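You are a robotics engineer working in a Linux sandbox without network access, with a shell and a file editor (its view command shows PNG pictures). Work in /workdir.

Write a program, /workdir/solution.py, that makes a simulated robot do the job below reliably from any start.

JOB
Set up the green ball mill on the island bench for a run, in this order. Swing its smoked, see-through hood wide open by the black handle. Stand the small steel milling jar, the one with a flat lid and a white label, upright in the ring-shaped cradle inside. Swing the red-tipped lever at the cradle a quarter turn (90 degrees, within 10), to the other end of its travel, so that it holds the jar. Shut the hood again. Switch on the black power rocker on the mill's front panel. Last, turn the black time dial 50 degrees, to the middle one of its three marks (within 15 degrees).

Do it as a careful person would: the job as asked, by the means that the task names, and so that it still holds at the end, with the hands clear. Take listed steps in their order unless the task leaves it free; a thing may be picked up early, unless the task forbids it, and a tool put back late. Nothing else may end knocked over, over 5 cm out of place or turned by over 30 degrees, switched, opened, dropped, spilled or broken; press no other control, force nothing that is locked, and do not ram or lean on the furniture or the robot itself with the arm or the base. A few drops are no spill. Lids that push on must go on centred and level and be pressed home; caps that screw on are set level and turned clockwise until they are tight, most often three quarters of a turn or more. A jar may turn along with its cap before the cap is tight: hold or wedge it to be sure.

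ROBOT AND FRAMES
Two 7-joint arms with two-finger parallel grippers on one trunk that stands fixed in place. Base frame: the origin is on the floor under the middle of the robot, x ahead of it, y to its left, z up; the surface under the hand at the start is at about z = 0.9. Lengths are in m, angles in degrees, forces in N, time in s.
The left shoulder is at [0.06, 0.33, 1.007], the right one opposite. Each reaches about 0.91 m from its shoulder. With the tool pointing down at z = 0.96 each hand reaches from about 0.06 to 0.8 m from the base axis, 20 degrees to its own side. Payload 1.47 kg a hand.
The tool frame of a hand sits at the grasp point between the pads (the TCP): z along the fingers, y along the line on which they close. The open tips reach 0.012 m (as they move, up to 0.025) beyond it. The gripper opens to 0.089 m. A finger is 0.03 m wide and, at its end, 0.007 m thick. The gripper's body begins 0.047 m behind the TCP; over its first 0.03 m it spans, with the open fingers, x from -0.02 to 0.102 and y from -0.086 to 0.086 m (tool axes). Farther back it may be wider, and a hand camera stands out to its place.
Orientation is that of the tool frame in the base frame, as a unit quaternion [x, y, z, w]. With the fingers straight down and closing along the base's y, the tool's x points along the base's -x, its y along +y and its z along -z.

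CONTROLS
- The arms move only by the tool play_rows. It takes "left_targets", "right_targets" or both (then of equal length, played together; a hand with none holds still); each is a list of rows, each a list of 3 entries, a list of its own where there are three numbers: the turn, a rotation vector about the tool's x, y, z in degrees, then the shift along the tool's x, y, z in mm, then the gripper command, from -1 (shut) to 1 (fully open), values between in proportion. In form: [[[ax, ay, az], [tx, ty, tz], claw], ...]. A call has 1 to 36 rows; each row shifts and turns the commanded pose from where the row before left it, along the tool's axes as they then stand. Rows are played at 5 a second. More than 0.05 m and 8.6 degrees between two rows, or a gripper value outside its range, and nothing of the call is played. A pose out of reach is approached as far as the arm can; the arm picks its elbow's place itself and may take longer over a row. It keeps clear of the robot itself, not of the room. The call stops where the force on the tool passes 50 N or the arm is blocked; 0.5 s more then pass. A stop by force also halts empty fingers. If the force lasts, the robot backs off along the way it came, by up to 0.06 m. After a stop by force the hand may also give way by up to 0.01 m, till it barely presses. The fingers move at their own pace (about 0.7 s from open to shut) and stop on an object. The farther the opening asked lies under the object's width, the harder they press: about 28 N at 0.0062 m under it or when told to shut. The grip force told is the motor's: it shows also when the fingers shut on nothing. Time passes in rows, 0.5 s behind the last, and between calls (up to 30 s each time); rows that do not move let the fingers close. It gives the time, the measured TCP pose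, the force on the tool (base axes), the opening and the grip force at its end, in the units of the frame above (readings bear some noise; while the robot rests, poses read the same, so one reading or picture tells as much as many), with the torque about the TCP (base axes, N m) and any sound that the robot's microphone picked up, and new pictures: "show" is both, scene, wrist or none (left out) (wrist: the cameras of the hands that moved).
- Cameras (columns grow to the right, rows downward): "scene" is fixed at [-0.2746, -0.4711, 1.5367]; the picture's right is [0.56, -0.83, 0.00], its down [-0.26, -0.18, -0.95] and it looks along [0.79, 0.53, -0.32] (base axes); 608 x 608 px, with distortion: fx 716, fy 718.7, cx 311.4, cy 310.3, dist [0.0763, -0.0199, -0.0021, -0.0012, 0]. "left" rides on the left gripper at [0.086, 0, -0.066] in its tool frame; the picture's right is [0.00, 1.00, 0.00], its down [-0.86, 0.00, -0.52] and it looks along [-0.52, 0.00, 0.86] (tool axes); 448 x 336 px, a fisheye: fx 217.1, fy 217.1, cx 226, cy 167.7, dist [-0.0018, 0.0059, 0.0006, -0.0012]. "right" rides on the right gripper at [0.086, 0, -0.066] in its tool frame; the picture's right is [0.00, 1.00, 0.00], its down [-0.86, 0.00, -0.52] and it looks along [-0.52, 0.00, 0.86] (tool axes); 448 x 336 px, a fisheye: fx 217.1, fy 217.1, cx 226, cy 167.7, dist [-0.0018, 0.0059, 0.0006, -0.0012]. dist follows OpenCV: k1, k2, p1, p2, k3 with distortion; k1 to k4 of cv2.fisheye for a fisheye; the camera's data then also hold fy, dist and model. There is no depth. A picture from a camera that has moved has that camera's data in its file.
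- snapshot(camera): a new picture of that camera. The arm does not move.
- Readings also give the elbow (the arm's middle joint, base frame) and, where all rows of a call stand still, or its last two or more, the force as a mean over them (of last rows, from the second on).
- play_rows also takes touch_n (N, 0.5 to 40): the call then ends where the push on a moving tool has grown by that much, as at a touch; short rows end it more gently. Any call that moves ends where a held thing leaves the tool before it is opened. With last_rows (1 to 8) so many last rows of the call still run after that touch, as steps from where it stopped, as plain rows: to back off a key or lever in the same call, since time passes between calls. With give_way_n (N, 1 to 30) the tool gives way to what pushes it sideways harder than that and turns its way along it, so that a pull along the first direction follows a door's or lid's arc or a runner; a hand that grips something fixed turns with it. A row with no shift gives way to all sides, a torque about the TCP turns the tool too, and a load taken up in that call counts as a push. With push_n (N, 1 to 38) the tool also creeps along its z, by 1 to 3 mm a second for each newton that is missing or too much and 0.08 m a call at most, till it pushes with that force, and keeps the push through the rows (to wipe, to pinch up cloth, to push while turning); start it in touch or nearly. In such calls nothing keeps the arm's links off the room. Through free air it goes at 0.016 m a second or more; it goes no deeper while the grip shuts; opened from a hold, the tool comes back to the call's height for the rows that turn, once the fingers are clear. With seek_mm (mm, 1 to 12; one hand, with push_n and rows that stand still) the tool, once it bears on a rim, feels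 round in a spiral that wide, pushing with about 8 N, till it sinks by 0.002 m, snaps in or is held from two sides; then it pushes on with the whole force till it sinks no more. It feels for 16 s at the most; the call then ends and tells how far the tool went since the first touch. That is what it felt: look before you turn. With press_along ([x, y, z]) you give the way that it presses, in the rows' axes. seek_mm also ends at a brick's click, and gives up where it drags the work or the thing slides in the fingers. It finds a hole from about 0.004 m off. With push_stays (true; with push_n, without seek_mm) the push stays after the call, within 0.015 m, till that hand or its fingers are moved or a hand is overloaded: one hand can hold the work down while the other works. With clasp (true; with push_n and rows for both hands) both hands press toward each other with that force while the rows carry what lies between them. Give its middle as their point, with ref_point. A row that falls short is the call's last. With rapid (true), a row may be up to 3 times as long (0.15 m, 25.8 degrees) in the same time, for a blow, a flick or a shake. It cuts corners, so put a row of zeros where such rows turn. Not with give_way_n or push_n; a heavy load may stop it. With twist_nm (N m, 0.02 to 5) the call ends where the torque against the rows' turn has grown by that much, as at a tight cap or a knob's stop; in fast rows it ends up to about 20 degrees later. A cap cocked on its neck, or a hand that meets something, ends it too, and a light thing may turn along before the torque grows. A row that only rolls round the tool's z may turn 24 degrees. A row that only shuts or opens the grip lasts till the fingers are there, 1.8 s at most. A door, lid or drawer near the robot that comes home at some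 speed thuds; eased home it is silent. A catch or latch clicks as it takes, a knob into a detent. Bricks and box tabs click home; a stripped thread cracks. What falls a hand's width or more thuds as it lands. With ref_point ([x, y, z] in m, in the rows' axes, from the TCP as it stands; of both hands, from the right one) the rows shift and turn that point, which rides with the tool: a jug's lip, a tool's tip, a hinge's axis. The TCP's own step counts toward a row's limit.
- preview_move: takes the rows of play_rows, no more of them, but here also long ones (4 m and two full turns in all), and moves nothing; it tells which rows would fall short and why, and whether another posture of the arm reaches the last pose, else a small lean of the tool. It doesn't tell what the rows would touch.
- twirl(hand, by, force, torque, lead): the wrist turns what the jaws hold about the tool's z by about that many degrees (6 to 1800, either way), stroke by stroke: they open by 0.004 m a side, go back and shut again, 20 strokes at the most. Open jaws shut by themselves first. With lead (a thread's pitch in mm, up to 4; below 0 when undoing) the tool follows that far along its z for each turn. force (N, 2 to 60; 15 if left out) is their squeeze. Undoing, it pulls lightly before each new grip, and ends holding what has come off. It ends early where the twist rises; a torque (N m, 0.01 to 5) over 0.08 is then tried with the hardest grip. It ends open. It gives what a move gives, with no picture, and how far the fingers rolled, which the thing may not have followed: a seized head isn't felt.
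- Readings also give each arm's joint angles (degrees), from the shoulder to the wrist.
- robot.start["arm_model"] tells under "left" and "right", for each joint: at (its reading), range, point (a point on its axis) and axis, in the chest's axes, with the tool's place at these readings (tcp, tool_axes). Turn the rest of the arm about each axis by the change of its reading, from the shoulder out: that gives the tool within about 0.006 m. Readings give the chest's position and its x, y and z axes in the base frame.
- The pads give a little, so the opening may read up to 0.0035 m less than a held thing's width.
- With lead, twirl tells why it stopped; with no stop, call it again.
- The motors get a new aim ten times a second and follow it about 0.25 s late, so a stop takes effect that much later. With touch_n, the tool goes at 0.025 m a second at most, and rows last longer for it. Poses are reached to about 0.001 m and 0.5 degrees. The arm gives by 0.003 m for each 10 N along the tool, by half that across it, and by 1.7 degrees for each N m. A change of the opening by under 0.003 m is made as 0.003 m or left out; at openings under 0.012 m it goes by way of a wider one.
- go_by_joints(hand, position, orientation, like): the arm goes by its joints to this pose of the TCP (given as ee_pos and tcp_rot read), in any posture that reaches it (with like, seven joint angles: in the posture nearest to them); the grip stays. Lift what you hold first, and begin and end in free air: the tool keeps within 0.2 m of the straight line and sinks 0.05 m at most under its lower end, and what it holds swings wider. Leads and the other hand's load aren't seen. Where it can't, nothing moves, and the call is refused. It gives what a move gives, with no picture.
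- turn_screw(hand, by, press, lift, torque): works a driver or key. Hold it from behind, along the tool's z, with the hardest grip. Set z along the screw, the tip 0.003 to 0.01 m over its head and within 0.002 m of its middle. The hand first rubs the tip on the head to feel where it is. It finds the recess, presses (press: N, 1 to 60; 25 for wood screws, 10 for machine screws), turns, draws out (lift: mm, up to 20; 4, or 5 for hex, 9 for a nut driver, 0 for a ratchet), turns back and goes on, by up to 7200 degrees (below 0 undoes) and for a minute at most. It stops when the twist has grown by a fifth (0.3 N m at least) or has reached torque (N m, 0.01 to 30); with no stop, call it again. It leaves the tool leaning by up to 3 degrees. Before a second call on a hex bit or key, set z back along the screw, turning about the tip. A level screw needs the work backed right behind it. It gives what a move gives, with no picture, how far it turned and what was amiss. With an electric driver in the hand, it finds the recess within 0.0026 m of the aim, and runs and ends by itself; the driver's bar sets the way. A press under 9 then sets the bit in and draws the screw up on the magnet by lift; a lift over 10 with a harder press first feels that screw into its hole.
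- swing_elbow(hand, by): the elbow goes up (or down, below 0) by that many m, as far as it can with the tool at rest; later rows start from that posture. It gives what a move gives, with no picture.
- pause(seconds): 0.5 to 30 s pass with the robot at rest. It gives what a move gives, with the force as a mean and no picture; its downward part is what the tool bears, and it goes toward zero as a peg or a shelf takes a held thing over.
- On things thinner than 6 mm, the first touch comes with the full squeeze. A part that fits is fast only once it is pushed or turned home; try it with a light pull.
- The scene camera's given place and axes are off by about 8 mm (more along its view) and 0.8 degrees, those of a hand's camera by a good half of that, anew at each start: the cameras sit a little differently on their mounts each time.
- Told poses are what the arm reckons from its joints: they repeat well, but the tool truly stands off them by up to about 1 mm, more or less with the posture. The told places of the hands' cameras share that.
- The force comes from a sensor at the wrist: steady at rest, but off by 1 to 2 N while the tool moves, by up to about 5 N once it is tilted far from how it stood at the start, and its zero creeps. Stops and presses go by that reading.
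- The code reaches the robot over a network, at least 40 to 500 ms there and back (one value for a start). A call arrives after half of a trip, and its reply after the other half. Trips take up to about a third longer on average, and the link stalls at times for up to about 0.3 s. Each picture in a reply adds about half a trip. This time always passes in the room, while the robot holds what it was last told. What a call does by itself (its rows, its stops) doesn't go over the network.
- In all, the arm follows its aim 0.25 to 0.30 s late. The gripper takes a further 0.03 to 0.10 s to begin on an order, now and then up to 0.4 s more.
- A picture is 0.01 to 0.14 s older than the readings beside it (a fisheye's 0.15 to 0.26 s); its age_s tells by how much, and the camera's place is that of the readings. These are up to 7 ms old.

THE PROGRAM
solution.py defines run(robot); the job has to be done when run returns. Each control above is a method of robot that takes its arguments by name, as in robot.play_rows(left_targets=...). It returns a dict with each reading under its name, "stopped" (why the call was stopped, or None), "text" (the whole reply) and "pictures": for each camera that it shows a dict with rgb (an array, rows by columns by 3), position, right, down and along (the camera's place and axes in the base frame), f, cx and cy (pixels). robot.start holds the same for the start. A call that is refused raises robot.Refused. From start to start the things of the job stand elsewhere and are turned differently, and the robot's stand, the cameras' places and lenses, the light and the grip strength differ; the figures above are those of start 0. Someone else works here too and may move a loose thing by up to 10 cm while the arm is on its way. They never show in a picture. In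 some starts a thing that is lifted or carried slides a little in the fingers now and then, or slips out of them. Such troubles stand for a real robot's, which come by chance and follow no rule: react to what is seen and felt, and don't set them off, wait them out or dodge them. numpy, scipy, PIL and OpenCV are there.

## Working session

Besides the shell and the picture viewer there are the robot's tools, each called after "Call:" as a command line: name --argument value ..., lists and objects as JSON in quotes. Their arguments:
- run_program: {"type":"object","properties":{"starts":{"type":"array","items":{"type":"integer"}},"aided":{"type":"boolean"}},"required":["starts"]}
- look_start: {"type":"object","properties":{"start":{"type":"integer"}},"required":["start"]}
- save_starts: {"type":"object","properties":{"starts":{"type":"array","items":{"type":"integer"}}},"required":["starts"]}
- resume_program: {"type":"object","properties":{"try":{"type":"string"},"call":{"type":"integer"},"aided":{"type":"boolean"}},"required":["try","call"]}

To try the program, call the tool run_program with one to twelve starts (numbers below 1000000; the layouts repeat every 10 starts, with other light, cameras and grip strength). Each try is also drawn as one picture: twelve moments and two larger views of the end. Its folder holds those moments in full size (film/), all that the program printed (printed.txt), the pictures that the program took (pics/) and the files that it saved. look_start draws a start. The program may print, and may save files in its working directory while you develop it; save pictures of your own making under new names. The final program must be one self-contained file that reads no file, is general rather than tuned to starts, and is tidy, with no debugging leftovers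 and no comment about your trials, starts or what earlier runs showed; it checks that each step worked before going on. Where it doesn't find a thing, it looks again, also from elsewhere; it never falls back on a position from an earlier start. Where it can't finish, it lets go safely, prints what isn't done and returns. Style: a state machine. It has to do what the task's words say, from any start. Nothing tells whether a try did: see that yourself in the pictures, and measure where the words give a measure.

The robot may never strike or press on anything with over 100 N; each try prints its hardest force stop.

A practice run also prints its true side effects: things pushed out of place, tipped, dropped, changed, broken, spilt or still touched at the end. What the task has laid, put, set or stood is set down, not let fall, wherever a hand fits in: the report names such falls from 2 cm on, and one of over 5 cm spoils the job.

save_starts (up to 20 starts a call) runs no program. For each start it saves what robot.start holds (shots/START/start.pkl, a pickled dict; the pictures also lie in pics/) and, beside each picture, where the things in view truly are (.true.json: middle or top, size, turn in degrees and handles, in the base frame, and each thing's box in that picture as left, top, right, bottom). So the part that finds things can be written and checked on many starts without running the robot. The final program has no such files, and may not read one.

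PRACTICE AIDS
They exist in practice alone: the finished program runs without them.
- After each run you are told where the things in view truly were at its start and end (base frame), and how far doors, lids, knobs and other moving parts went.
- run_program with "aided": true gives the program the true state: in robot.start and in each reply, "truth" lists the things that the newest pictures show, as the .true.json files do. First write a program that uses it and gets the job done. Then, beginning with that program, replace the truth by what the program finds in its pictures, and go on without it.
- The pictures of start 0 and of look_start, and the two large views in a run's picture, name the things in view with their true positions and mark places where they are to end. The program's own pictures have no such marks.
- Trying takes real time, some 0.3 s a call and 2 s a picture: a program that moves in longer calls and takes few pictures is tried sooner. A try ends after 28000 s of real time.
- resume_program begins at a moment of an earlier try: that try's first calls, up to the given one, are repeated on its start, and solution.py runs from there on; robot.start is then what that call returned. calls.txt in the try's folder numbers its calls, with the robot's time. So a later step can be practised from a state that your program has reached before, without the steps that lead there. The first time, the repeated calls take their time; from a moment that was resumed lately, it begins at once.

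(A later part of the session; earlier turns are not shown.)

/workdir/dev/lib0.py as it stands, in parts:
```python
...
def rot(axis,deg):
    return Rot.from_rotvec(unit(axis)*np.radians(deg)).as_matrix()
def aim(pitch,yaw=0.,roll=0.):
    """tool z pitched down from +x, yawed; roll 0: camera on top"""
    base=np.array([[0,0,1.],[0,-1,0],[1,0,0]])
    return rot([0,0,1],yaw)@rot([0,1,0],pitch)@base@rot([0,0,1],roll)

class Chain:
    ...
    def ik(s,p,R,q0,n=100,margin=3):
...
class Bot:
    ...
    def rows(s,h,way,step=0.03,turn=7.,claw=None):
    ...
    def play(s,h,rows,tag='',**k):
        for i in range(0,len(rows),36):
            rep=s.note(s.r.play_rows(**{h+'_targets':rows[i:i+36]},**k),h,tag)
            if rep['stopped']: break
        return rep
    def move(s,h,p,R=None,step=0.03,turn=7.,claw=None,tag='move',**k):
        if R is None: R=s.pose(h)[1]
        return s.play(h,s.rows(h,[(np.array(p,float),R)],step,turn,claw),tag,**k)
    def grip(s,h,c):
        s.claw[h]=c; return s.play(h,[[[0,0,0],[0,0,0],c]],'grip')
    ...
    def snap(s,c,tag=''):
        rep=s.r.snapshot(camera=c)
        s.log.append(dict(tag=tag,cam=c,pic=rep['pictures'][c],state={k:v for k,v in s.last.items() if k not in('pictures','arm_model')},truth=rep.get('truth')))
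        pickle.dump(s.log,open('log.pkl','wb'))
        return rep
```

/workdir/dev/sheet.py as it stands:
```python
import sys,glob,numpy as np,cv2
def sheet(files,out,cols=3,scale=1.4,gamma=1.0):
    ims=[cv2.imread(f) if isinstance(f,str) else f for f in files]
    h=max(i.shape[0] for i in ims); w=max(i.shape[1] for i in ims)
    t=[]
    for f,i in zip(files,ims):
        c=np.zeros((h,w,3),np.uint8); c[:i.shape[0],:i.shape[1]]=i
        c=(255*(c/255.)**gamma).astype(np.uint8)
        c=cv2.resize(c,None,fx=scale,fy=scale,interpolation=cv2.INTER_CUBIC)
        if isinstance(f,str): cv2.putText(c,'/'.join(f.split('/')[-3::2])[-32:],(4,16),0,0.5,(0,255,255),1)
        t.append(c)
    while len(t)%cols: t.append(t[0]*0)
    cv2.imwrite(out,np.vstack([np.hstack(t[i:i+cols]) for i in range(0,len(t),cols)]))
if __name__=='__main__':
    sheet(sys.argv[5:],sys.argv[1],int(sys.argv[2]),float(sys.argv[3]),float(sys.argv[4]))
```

View /workdir/v/a.png

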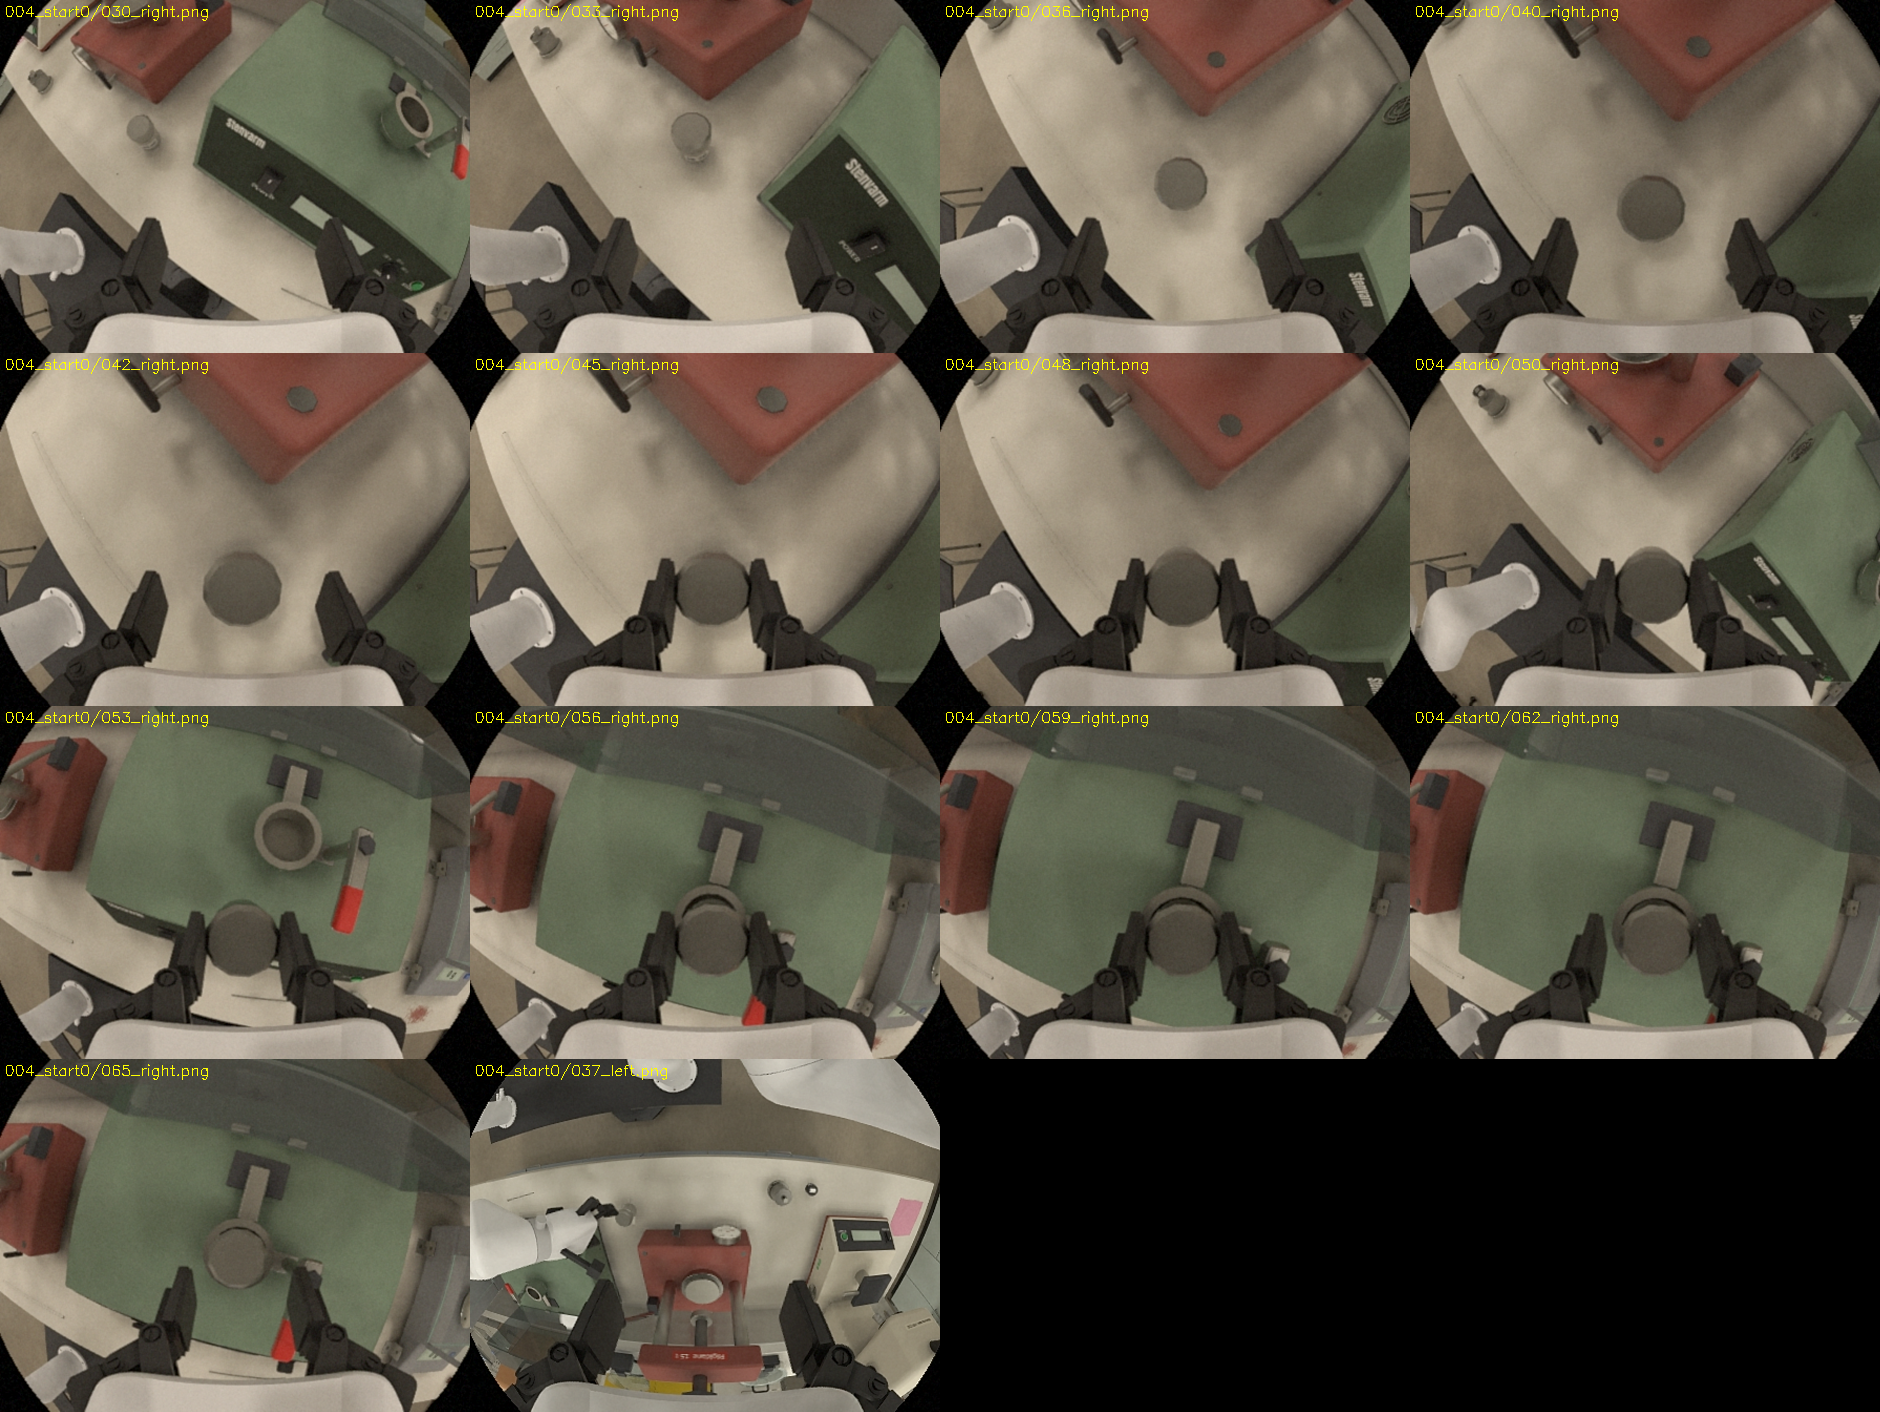

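```bash
cd /workdir; tail -3 runs/004_start0/calls.txt; cat > dev/t3.py <<'E'
import pickle,sys
sys.path.insert(0,'dev')
from lib0 import *
d=pickle.load(open('shots/0/start.pkl','rb'))
for h in ('right','left'):
  ch=Chain(d['arm_model'][h],np.array(d['chest position']))
  for px,py in [(0.672,-0.14),(0.672,-0.09),(0.672,-0.04),(0.722,-0.14),(0.722,-0.09),(0.772,-0.14),(0.772,-0.04),(0.64,-0.19)]:
    P=np.array([px,py,1.04]); s=''
    for tilt in (0,10,20):
      for back in (0,0.04):
        R=aim(31+tilt,0,0); q,ok=ch.ik(P+[-0.263,-0.11,-0.062]-(0.032+back)*R[:,2],R,[10,-30,20,100,0,40,0],margin=1,n=200)
        s+=f' t{tilt}b{back}:{q[3]:.0f}' if ok else f' t{tilt}b{back}:--'
    print(h,px,py,s,q.round())
E
python3 dev/t3.py
cat > dev/e4.py <<'E'
def hood_pose(P,ang,pitch,back=0.,yaw=12):
    R=aim(pitch,0,-90)@rot([0,1,0],-yaw); bar=P+rot([0,1,0],ang)@[-0.25,-0.005,0.06]
    return bar-(0.012+back)*R[:,2],R
def lever_pose(P,ang,up=0.,gap=0.):
    R=aim(25,45,0); pv=P+[-0.122,-0.05,0.065]
    Rz=rot([0,0,-1],ang); n=Rz@[0,1,0]
    face=pv+Rz@[-0.05,-0.0075-gap,0.0]
    lead=0.007*abs(n@R[:,1])+0.010*np.tan(np.radians(25))*abs(n@[.707,.707,0])
    edge=face-n*lead+[0,0,up]
    return edge-R@[-0.015,0,0.025],R
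def pan(P,u,v,w):
    a=np.radians(31); return P+[-0.263,-u,-0.062]+v*np.array([np.sin(a),0,np.cos(a)])+w*np.array([-np.cos(a),0,np.sin(a)])
def tr(rep,*names):
    print([(t['name'],t.get('now')) for t in rep['truth'] if 'mill' in t['name']])
def run(robot):
    b=Bot(robot); h='right'
    P=np.array([0.722,-0.09,1.04])
    b.move(h,P+[-0.19,-0.06,0.14],aim(40,30,0),claw=-1); b.snap(h,'lever')
    b.move(h,*lever_pose(P,0,0.03,0.012))
    b.move(h,*lever_pose(P,0,0.0,0.012),step=0.01); b.snap(h,'lever')
    for a0,a1 in ((-5,15),(15,45),(45,80)):
        rep=b.play(h,b.rows(h,[lever_pose(P,a) for a in np.arange(a0+5,a1+1,5)]),'lever'); tr(b.snap(h,'lever'))
    rep=b.play(h,b.rows(h,[lever_pose(P,a) for a in np.arange(82,101,2)]),'lever',touch_n=8); print(rep['text'][-300:]); print(lever_pose(P,90)[0]); tr(b.snap(h,'lever'))
    b.move(h,*lever_pose(P,90,0.005,0.02),step=0.01)
    b.move(h,P+[-0.19,-0.03,0.14],aim(40,20,0)); tr(b.snap(h,'lever'))
    b.move(h,P+[-0.16,-0.0,0.28],aim(30,0,-70),claw=-0.4)
    b.move(h,*hood_pose(P,80,30,0.05)); b.snap(h,'hood')
    b.move(h,*hood_pose(P,80,30,0.0),step=0.01); b.grip(h,-1); b.snap(h,'hood')
    for a0,a1 in ((80,70),(70,40),(40,6)):
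        rep=b.play(h,b.rows(h,[hood_pose(P,a,20+a/80*10) for a in np.arange(a0-2,a1-1,-2)]),'arc'); tr(b.snap(h,'hood'))
        if rep['stopped']: return
    rep=b.play(h,b.rows(h,[hood_pose(P,a,20) for a in np.arange(5,-3.1,-1)]),'home',touch_n=10); print(rep['text'][-300:]); print(hood_pose(P,0,20)[0]); tr(b.snap(h,'hood'))
    b.grip(h,-0.3); b.move(h,*hood_pose(P,0,20,0.06)); tr(b.snap(h,'hood'))
    R=aim(45,0,0); tip=lambda w: pan(P,-0.1,0.016,w)-R@[0.015,0,0.025]
    b.move(h,tip(0.07),R,claw=-1); b.snap(h,'rocker')
    b.move(h,tip(0.025),R); b.snap(h,'rocker')
    for w in np.arange(0.018,0.002,-0.002):
        rep=b.move(h,tip(w),R,tag=f'w{w:.3f}'); 
        if np.linalg.norm(rep['right_wrist_force'])>20: break
    print(rep.keys(),rep['text'][-300:])
    b.move(h,tip(0.025),R); b.snap(h,'rocker')
    b.move(h,tip(0.07),R); tr(b.snap(h,'rocker'))
    R=aim(31,0,0)
    b.move(h,pan(P,0.11,0,0.075),R,claw=0.1); b.snap(h,'dial')
    b.move(h,pan(P,0.11,0,0.031),R,step=0.01); b.snap(h,'dial')
    b.grip(h,-1)
    for a in range(10,51,10):
        rep=b.move(h,pan(P,0.11,0,0.031),aim(31,0,a)); print(rep['text'][-100:]); tr(b.snap(h,'dial'))
    b.grip(h,0.1); b.move(h,pan(P,0.11,0,0.075),aim(31,0,50)); tr(b.snap(h,'dial'))
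E
cat dev/lib0.py dev/e4.py > solution.py
```

```text
50 76.7 s snapshot
51 78.9 s play_rows
52 79.5 s snapshot
right 0.672 -0.14  t0b0:-- t0b0.04:-- t10b0:179 t10b0.04:178 t20b0:170 t20b0.04:167 [  7. -68.  14. 167.   4.  42.  14.]
right 0.672 -0.09  t0b0:-- t0b0.04:-- t10b0:174 t10b0.04:174 t20b0:166 t20b0.04:164 [  8. -63.  23. 164.   7.  40.  22.]
right 0.672 -0.04  t0b0:175 t0b0.04:176 t10b0:169 t10b0.04:168 t20b0:161 t20b0.04:159 [  8. -57.  31. 159.   8.  39.  30.]
right 0.722 -0.14  t0b0:179 t0b0.04:-- t10b0:172 t10b0.04:173 t20b0:163 t20b0.04:162 [  3. -53.  14. 162.   3.  31.  13.]
right 0.722 -0.09  t0b0:175 t0b0.04:178 t10b0:168 t10b0.04:169 t20b0:160 t20b0.04:159 [  3. -49.  23. 159.   4.  31.  21.]
right 0.772 -0.14  t0b0:170 t0b0.04:175 t10b0:164 t10b0.04:166 t20b0:156 t20b0.04:156 [ -1. -39.  15. 156.   2.  25.  12.]
right 0.772 -0.04  t0b0:162 t0b0.04:166 t10b0:156 t10b0.04:158 t20b0:148 t20b0.04:148 [ -5. -34.  32. 148.   0.  26.  28.]
right 0.64 -0.19  t0b0:-- t0b0.04:-- t10b0:-- t10b0.04:-- t20b0:175 t20b0.04:172 [  5. -82.   5. 172.   1.  52.   7.]
left 0.672 -0.14  t0b0:95 t0b0.04:95 t10b0:91 t10b0.04:90 t20b0:85 t20b0.04:83 [-63. -41. 116.  83.   1.  58.  66.]
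left 0.672 -0.09  t0b0:109 t0b0.04:109 t10b0:104 t10b0.04:104 t20b0:99 t20b0.04:98 [-51. -35. 107.  98.  -2.  52.  66.]
left 0.672 -0.04  t0b0:120 t0b0.04:121 t10b0:116 t10b0.04:116 t20b0:111 t20b0.04:110 [-38. -31.  95. 110.  -4.  48.  65.]
left 0.722 -0.14  t0b0:91 t0b0.04:93 t10b0:86 t10b0.04:87 t20b0:79 t20b0.04:78 [-72. -42. 121.  78.   1.  56.  63.]
left 0.722 -0.09  t0b0:105 t0b0.04:106 t10b0:100 t10b0.04:101 t20b0:94 t20b0.04:93 [-63. -34. 114.  93.  -4.  50.  63.]
left 0.772 -0.14  t0b0:86 t0b0.04:89 t10b0:80 t10b0.04:82 t20b0:71 t20b0.04:72 [-82. -44. 126.  72.   2.  56.  59.]
left 0.772 -0.04  t0b0:112 t0b0.04:115 t10b0:107 t10b0.04:108 t20b0:100 t20b0.04:100 [-66. -28. 114. 100.  -9.  44.  61.]
left 0.64 -0.19  t0b0:81 t0b0.04:80 t10b0:76 t10b0.04:75 t20b0:69 t20b0.04:67 [-68. -49. 120.  67.   6.  66.  67.]
```

Call:
resume_program --try "runs/004_start0" --call 52 --aided true

```text
start 0: the program ran to its end; ended at 176 s after 67 calls; force stops 0; side effects: jar tipped; jar was dropped, not set down; picture: runs/005_start0/film.png
truly, at the start (base frame, m): mill hood middle [0.612, -0.09, 1.103], turned to -0.0 degrees (shut 0.0, open 80.0); milling jar middle [0.424, 0.217, 0.929], turned -30.0 degrees; ball mill power switch middle [0.456, 0.01, 0.987], turned to -7.0 degrees (shut -7.0, open 7.0); ball mill time dial middle [0.45, -0.2, 0.984], turned to -0.0 degrees (shut 0.0, open 100.0); pellet press pump handle middle [0.519, 0.27, 1.182], turned to -0.0 degrees (shut 0.0, open 30.0); ball mill start button middle [0.458, -0.262, 0.986], slid to -0.0 (shut 0.0, open 0.003); pellet press release valve middle [0.456, 0.35, 0.957], turned to 90.0 degrees (shut 0.0, open 90.0); powder vial middle [0.393, -0.33, 0.93],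 turned -90.0 degrees; stirring rod middle [0.34, 0.35, 0.903], turned -88.0 degrees; pellet press ram middle [0.6, 0.41, 1.016], slid to -0.0 (shut 0.0, open 0.012); micro spatula middle [0.36, -0.174, 0.901], turned -84.0 degrees; pellet die middle [0.37, 0.6, 0.935], turned -90.0 degrees; lab balance tare button middle [0.476, -0.63, 0.961], slid to -0.0 (shut 0.0, open 0.002); balance pan middle [0.596, -0.57, 0.993], turned -90.0 degrees
truly, at the end (base frame, m): mill hood middle [0.612, -0.09, 1.103], turned to -0.0 degrees (shut 0.0, open 80.0); milling jar middle [0.38, 0.245, 0.921], turned 32.0 degrees; mill cradle top [0.6, -0.09, 1.044], turned -90.0 degrees; mill jar clamp middle [0.6, -0.115, 1.111], turned to 90.0 degrees (shut 0.0, open 90.0); ball mill power switch middle [0.456, 0.01, 0.988], turned to 7.0 degrees (shut -7.0, open 7.0); ball mill time dial middle [0.45, -0.2, 0.984], turned to 49.1 degrees (shut 0.0, open 100.0); ball mill start button middle [0.458, -0.262, 0.986], slid to -0.0 (shut 0.0, open 0.003); micro spatula middle [0.36, -0.174, 0.901], turned -84.0 degrees; powder vial middle [0.393, -0.33, 0.93], turned -90.0 degrees; mill arm middle [0.608, -0.098, 1.052], slid to -0.0001 (shut -0.008, open 0.008); pellet press pump handle middle [0.519, 0.27, 1.182], turned to -0.0 degrees (shut 0.0, open 30.0); balance pan middle [0.596, -0.57, 0.993], turned -90.0 degrees; lab balance tare button middle [0.476, -0.63, 0.961], slid to -0.0 (shut 0.0, open 0.002); pellet press release valve middle [0.456, 0.35, 0.957], turned to 90.0 degrees (shut 0.0, open 90.0)
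truly, parts that move: mill hood turns from 0 (shut) to 80 (open) degrees: -0 at the start, -0 to 80 on the way, -0 at the end; ball mill power switch turns from -7 (shut) to 7 (open) degrees: -7 at the start, -7 to 7 on the way, 7 at the end; ball mill time dial turns from 0 (shut) to 100 (open) degrees: -0 at the start, -0 to 49.1 on the way, 49.1 at the end; pellet press pump handle turns from 0 (shut) to 30 (open) degrees: -0 at the start, -0 to -0 on the way, -0 at the end; ball mill start button slides from 0 (shut) to 3 (open) mm: -0 at the start, -0 to -0 on the way, -0 at the end; pellet press release valve turns from 0 (shut) to 90 (open) degrees: 90 at the start, 90 to 90 on the way, 90 at the end; pellet press ram slides from 0 (shut) to 12 (open) mm: -0 at the start, -0 to -0 on the way, -0 at the end; lab balance tare button slides from 0 (shut) to 2 (open) mm: -0 at the start, -0 to -0 on the way, -0 at the end
  0.002 -0.516] F [1.2, 1.2, 3.1] T [-0.12, 0.06, -0.19] w 0.024 g 27.9 q [13.5, -39.7, 3.6, 163.4, -95.6, 12.6, 126.5]   
position: [-0.0002, -0.0001, 1.0069]
chest axes: [[1.0, 0.0, 0.0], [0.0, 1.0, 0.0], [0.0, 0.0, 1.0]]
[('mill hood', -0.0), ('milling jar', None), ('mill cradle', None), ('mill jar clamp', 90.0), ('ball mill power switch', 7.0), ('ball mill time dial', 19.9), ('ball mill start button', -0.0), ('mill arm', -0.0001)]
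move right t 166.8 p [ 0.4326 -0.2004  0.9941] z [ 0.859  0.    -0.512] F [2.8, -1.0, 3.0] T [-0.13, 0.14, -0.23] w 0.024 g 28.0 q [14.6, -39.7, 3.0, 163.5, -96.5, 13.5, 137.1]   
n: [-0.0002, -0.0001, 1.0069]
chest axes: [[1.0, 0.0, 0.0], [0.0, 1.0, 0.0001], [0.0, -0.0001, 1.0]]
[('mill hood', -0.0), ('milling jar', None), ('mill cradle', None), ('mill jar clamp', 90.0), ('ball mill power switch', 7.0), ('ball mill time dial', 29.5), ('ball mill start button', -0.0), ('mill arm', -0.0001)]
move right t 169.0 p [ 0.4326 -0.2004  0.9941] z [ 0.858 -0.001 -0.514] F [1.0, -1.2, 5.5] T [-0.14, 0.19, -0.27] w 0.024 g 28.0 q [15.3, -39.7, 2.5, 163.5, -95.8, 14.0, 146.5]   
n: [-0.0003, -0.0001, 1.0069]
chest axes: [[1.0, 0.0, 0.0001], [0.0, 1.0, 0.0], [-0.0001, 0.0, 1.0]]
[('mill hood', -0.0), ('milling jar', None), ('mill cradle', None), ('mill jar clamp', 90.0), ('ball mill power switch', 7.0), ('ball mill time dial', 39.3), ('ball mill start button', -0.0), ('mill arm', -0.0001)]
move right t 171.2 p [ 0.4326 -0.2005  0.994 ] z [ 0.857 -0.    -0.516] F [2.6, -3.5, 4.9] T [-0.1, 0.06, -0.23] w 0.024 g 27.7 q [16.0, -39.6, 1.9, 163.5, -95.8, 14.3, 156.2]   
-0.0002, 1.0069]
chest axes: [[1.0, 0.0, 0.0], [0.0, 1.0, 0.0001], [0.0, -0.0001, 1.0]]
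heard: click
[('mill hood', -0.0), ('milling jar', None), ('mill cradle', None), ('mill jar clamp', 90.0), ('ball mill power switch', 7.0), ('ball mill time dial', 49.1), ('ball mill start button', -0.0), ('mill arm', -0.0001)]
grip right t 174.3 p [ 0.4326 -0.2005  0.994 ] z [ 0.857 -0.001 -0.515] F [0.8, 0.5, 0.4] T [-0.07, 0.17, -0.18] w 0.0484 g 0.1 q [15.9, -39.6, 1.8, 163.5, -95.8, 14.3, 156.4]   
move right t 175.6 p [ 0.3946 -0.1986  1.0153] z [ 0.853  0.005 -0.521] F [0.3, 0.1, -0.2] T [-0.03, 0.05, -0.13] w 0.0484 g 0.1 q [23.6, -55.1, 0.8, 171.5, -69.7, 21.1, 131.9]   
[('mill hood', -0.0), ('milling jar', None), ('mill cradle', None), ('mill jar clamp', 90.0), ('ball mill power switch', 7.0), ('ball mill time dial', 49.1), ('ball mill start button', -0.0), ('mill arm', -0.0001)]
```

```bash
cd /workdir; grep -vE "^(chest|right_|left_|right joints)" runs/005_start0/printed.txt | sed -E "s/ball mill |mill //g; s/\('(milling jar|cradle|start button)', [^)]*\),? ?//g" | cut -c1-215 | head -105 | grep -E "^(move|grip|lever|arc|home|w0|heard|stopped|\[)" | sed -E 's/ z \[[^]]*\]//; s/ T \[[^]]*\]//'
```

```text
move right t 81.0 p [ 0.5321 -0.1504  1.1798] F [0.2, 0.2, -0.1] w 0.0 g 19.9 q [-0.9, -27.1, 16.8, 128.9, 34.2, 31.4, -34.3]   
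move right t 83.6 p [ 0.5383 -0.1791  1.1594] F [0.2, 1.1, -0.5] w 0.0 g 20.1 q [21.0, -26.5, -8.7, 135.0, 68.1, 28.6, -84.1]   
move right t 85.4 p [ 0.5381 -0.1787  1.1287] F [0.0, 1.0, -0.4] w 0.0 g 20.4 q [22.8, -25.2, -10.1, 137.4, 73.5, 27.1, -90.2]   
lever right t 87.8 p [ 0.5373 -0.1612  1.129 ] F [0.0, -8.6, -1.2] w 0.0 g 20.1 q [24.4, -24.6, -8.0, 137.3, 76.4, 23.6, -90.6]   
[('hood', 80.0), ('jar clamp', 0.0), ('power switch', -7.0), ('time dial', -0.0), ('arm', -0.003), ]
lever right t 90.6 p [ 0.5421 -0.1298  1.1301] F [-10.1, -17.3, 1.9] w 0.0 g 20.2 q [26.2, -21.5, -5.2, 134.7, 77.8, 20.7, -89.3]   
[('hood', 80.0), ('jar clamp', 33.1), ('power switch', -7.0), ('time dial', -0.0), ('arm', -0.0062), ]
lever right t 93.6 p [ 0.5618 -0.1013  1.1327] F [-15.1, -14.3, 5.6] w 0.0 g 20.7 q [27.7, -15.7, -3.9, 129.3, 80.3, 18.9, -90.2]   
[('hood', 80.0), ('jar clamp', 72.3), ('power switch', -7.0), ('time dial', -0.0), ('arm', -0.0051), ]
lever right t 97.6 p [ 0.5758 -0.0953  1.1322] F [-4.7, -1.6, 1.0] w 0.0 g 20.1 q [27.6, -12.7, -4.5, 126.4, 80.8, 20.4, -90.9] STOP stopped in row 10 (right hand): th
stopped in row 10 (right hand): the force on the tool changed by as much as was asked; the commanded pose now lies on the row's line, as far along as the tool got
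[ 0.5727 -0.1015  1.1292]
[('hood', 80.0), ('jar clamp', 90.0), ('power switch', -7.0), ('time dial', -0.0), ('arm', -0.0009), ]
move right t 100.6 p [ 0.5551 -0.1012  1.1329] F [0.3, 1.0, -0.5] w 0.0 g 19.7 q [27.7, -17.1, -3.5, 130.6, 80.7, 18.5, -89.8]   
move right t 102.6 p [ 0.5318 -0.1203  1.1798] F [0.9, -0.4, 0.0] w 0.0 g 19.8 q [-9.7, -28.3, 30.0, 128.7, 23.9, 27.0, -12.8]   
[('hood', 80.0), ('jar clamp', 90.0), ('power switch', -7.0), ('time dial', -0.0), ('arm', -0.0001), ]
move right t 106.0 p [ 0.5623 -0.0896  1.321 ] F [1.0, 0.3, 0.0] w 0.0268 g 0.0 q [-21.0, -20.8, 43.1, 101.9, -15.2, 39.1, -35.7]   
move right t 108.1 p [ 0.6846 -0.0827  1.3269] F [1.1, 0.4, -0.2] w 0.0268 g 0.0 q [-8.0, 24.5, 63.5, 63.1, -75.5, 73.6, -34.3]   
move right t 111.0 p [ 0.7278 -0.0931  1.3028] F [0.7, 0.8, 0.0] w 0.0268 g 0.1 q [-5.4, 30.2, 59.9, 59.3, -78.7, 70.0, -34.7]   
grip right t 112.5 p [ 0.7269 -0.093   1.3009] F [-3.8, -1.6, 0.4] w 0.01 g 27.8 q [-5.5, 30.1, 59.9, 59.6, -78.5, 70.2, -34.4]   
arc right t 115.1 p [ 0.6868 -0.0934  1.3   ] F [6.0, 1.1, 0.2] w 0.01 g 28.1 q [-16.7, 19.3, 63.4, 74.1, -71.9, 64.5, -29.3]   
[('hood', 71.1), ('jar clamp', 90.0), ('power switch', -7.0), ('time dial', -0.0), ('arm', -0.0001), ]
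arc right t 119.8 p [ 0.5581 -0.094   1.2522] F [6.1, 1.6, 0.2] w 0.01 g 28.3 q [-25.8, -25.3, 50.7, 112.7, -36.6, 36.6, -30.5]   
[('hood', 40.2), ('jar clamp', 90.0), ('power switch', -7.0), ('time dial', -0.0), ('arm', -0.0001), ]
arc right t 124.8 p [ 0.4665 -0.0937  1.1339] F [3.4, 0.7, 1.4] w 0.01 g 27.8 q [-17.2, -46.3, 50.8, 141.1, -37.8, 25.5, -13.8]   
[('hood', 6.5), ('jar clamp', 90.0), ('power switch', -7.0), ('time dial', -0.0), ('arm', -0.0001), ]
home right t 128.3 p [ 0.4584 -0.094   1.1055] F [-1.6, -1.1, 1.3] w 0.01 g 27.9 q [-19.6, -50.6, 55.0, 145.5, -36.9, 21.5, -9.9] STOP stopped in row 8 (right hand): t
heard: thud
stopped in row 8 (right hand): the force on the tool changed by as much as was asked; the commanded pose now lies on the row's line, as far along as the tool got
[ 0.461  -0.0925  1.104 ]
[('hood', -0.0), ('jar clamp', 90.0), ('power switch', -7.0), ('time dial', -0.0), ('arm', -0.0001), ]
grip right t 130.3 p [ 0.46   -0.0924  1.1048] F [0.5, 0.9, 0.6] w 0.0316 g 0.0 q [-19.8, -50.0, 55.2, 144.9, -36.9, 22.0, -10.3]   
move right t 131.9 p [ 0.4057 -0.0805  1.1241] F [0.5, 1.0, 0.3] w 0.0316 g 0.1 q [-6.3, -54.2, 50.7, 146.3, -32.1, 32.0, -13.4]   
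[('hood', -0.0), ('jar clamp', 90.0), ('power switch', -7.0), ('time dial', -0.0), ('arm', -0.0001), ]
move right t 136.2 p [0.379  0.0106 1.0351] F [1.2, 0.4, 0.1] w 0.0 g 23.1 q [-13.9, -46.8, 64.6, 138.4, 11.4, 34.9, 45.8]   
move right t 138.2 p [0.4172 0.01   1.0112] F [0.4, 0.5, 0.4] w 0.0 g 23.0 q [-22.6, -41.7, 70.5, 138.3, 10.1, 26.7, 45.6]   
w0.018 right t 140.1 p [0.4238 0.0095 1.0082] F [0.9, 0.5, 0.0] w 0.0 g 22.5 q [-24.5, -41.3, 71.8, 137.9, 9.5, 25.9, 45.6]   
w0.016 right t 141.3 p [0.4257 0.0106 1.0077] F [0.7, 0.5, 0.3] w 0.0 g 22.5 q [-24.9, -40.8, 72.1, 137.7, 9.7, 25.6, 45.7]   
w0.014 right t 142.5 p [0.4267 0.0098 1.0054] F [0.9, 0.5, 0.1] w 0.0 g 23.1 q [-25.3, -40.6, 72.4, 137.9, 9.6, 25.2, 45.7]   
w0.012 right t 143.7 p [0.4286 0.0095 1.0052] F [0.8, -0.4, 0.2] w 0.0 g 22.4 q [-25.8, -40.6, 72.7, 137.7, 9.4, 25.1, 45.7]   
w0.010 right t 144.9 p [0.4288 0.01   1.0049] F [-3.9, -2.6, 2.7] w 0.0 g 22.1 q [-26.2, -40.9, 73.2, 137.5, 9.3, 25.2, 46.0]   
w0.008 right t 146.1 p [0.431  0.0116 1.0039] F [-7.4, -3.1, 4.7] w 0.0 g 21.9 q [-26.9, -40.4, 73.7, 137.3, 9.3, 24.7, 46.1]   
w0.006 right t 147.3 p [0.431  0.0115 1.0038] F [-13.4, -2.7, 8.3] w 0.0 g 22.4 q [-26.8, -40.4, 73.7, 137.5, 9.3, 24.3, 46.0]   
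w0.004 right t 148.4 p [0.431  0.0113 1.0037] F [-25.9, -5.7, 14.3] w 0.0 g 21.7 q [-26.7, -40.1, 73.5, 137.8, 9.3, 23.8, 45.7]   
move right t 149.6 p [0.4268 0.0066 1.0047] F [0.3, 0.3, 0.2] w 0.0 g 22.1 q [-25.1, -40.5, 72.1, 138.0, 9.4, 25.7, 45.4]   
move right t 151.6 p [0.3801 0.0096 1.0351] F [0.8, 0.1, -0.1] w 0.0 g 22.8 q [-13.5, -46.5, 64.2, 138.8, 11.1, 34.1, 46.1]   
[('hood', -0.0), ('jar clamp', 90.0), ('power switch', 7.0), ('time dial', -0.0), ('arm', -0.0001), ]
move right t 156.0 p [ 0.3941 -0.1995  1.0168] F [0.6, 0.5, -0.4] w 0.0488 g 0.1 q [23.5, -55.7, 1.0, 171.7, -70.2, 21.2, 82.3]   
move right t 158.8 p [ 0.4328 -0.2009  0.9941] F [0.6, 0.8, 0.3] w 0.0488 g 0.0 q [12.2, -39.8, 5.2, 163.5, -95.0, 12.6, 106.7]   
grip right t 161.0 p [ 0.4325 -0.2001  0.9943] F [1.7, 3.3, 0.5] w 0.024 g 28.0 q [12.3, -39.8, 5.2, 163.5, -95.0, 12.5, 106.7]   
move right t 162.5 p [ 0.4325 -0.2002  0.9944] F [1.7, 1.5, 2.6] w 0.024 g 27.7 q [12.8, -39.7, 4.5, 163.4, -94.9, 12.5, 116.0]   
[('hood', -0.0), ('jar clamp', 90.0), ('power switch', 7.0), ('time dial', 9.8), ('arm', -0.0001)]
move right t 164.7 p [ 0.4326 -0.2004  0.9943] F [1.2, 1.2, 3.1] w 0.024 g 27.9 q [13.5, -39.7, 3.6, 163.4, -95.6, 12.6, 126.5]   
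[('hood', -0.0), ('jar clamp', 90.0), ('power switch', 7.0), ('time dial', 19.9), ('arm', -0.0001)]
move right t 166.8 p [ 0.4326 -0.2004  0.9941] F [2.8, -1.0, 3.0] w 0.024 g 28.0 q [14.6, -39.7, 3.0, 163.5, -96.5, 13.5, 137.1]   
[('hood', -0.0), ('jar clamp', 90.0), ('power switch', 7.0), ('time dial', 29.5), ('arm', -0.0001)]
move right t 169.0 p [ 0.4326 -0.2004  0.9941] F [1.0, -1.2, 5.5] w 0.024 g 28.0 q [15.3, -39.7, 2.5, 163.5, -95.8, 14.0, 146.5]   
[('hood', -0.0), ('jar clamp', 90.0), ('power switch', 7.0), ('time dial', 39.3), ('arm', -0.0001)]
move right t 171.2 p [ 0.4326 -0.2005  0.994 ] F [2.6, -3.5, 4.9] w 0.024 g 27.7 q [16.0, -39.6, 1.9, 163.5, -95.8, 14.3, 156.2]   
heard: click
[('hood', -0.0), ('jar clamp', 90.0), ('power switch', 7.0), ('time dial', 49.1), ('arm', -0.0001)]
grip right t 174.3 p [ 0.4326 -0.2005  0.994 ] F [0.8, 0.5, 0.4] w 0.0484 g 0.1 q [15.9, -39.6, 1.8, 163.5, -95.8, 14.3, 156.4]   
move right t 175.6 p [ 0.3946 -0.1986  1.0153] F [0.3, 0.1, -0.2] w 0.0484 g 0.1 q [23.6, -55.1, 0.8, 171.5, -69.7, 21.1, 131.9]   
[('hood', -0.0), ('jar clamp', 90.0), ('power switch', 7.0), ('time dial', 49.1), ('arm', -0.0001)]
```

View /workdir/runs/005_start0/film.png

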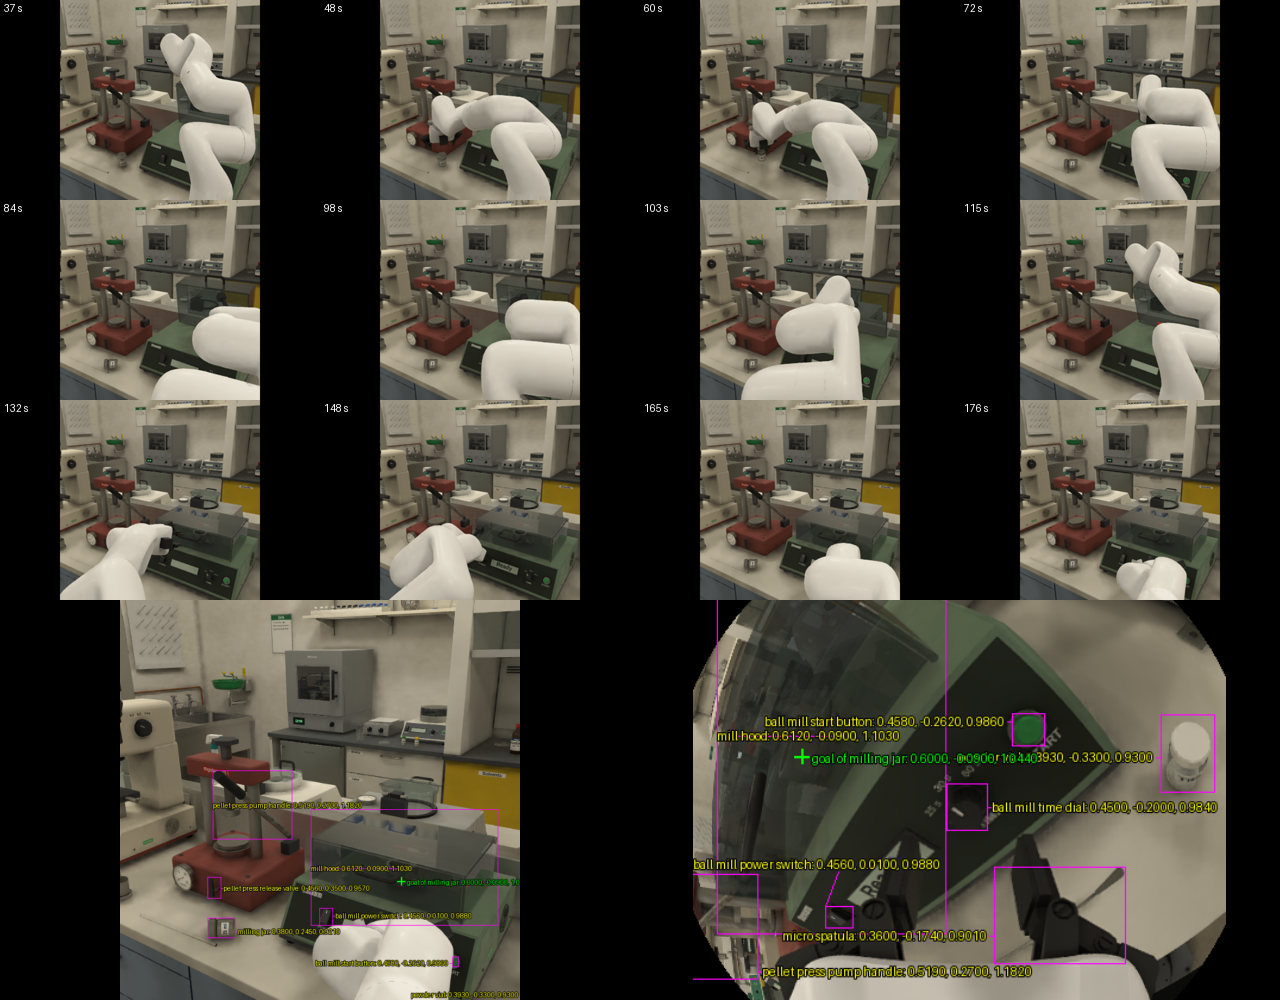

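```bash
cd /workdir; ls runs/005_start0/pics | grep -c right.png; python3 dev/sheet.py v/a.png 4 1.05 0.7 $(ls runs/005_start0/pics/*right.png | tail -n 28 | sed -n '1,2p;4p;6,8p;12,17p;19,20p;22p;27,28p'); grep -n heard runs/005_start0/printed.txt; cat runs/005_start0/calls.txt | sed -n 36,46p
```

```text
27
34:heard: thud
82:heard: click
36 57.8 s snapshot
37 59.6 s play_rows
38 60.0 s snapshot
39 62.1 s play_rows
40 62.5 s snapshot
41 66.5 s play_rows
42 66.9 s snapshot
43 68.7 s play_rows
44 69.2 s snapshot
45 69.8 s snapshot
46 71.6 s play_rows
```

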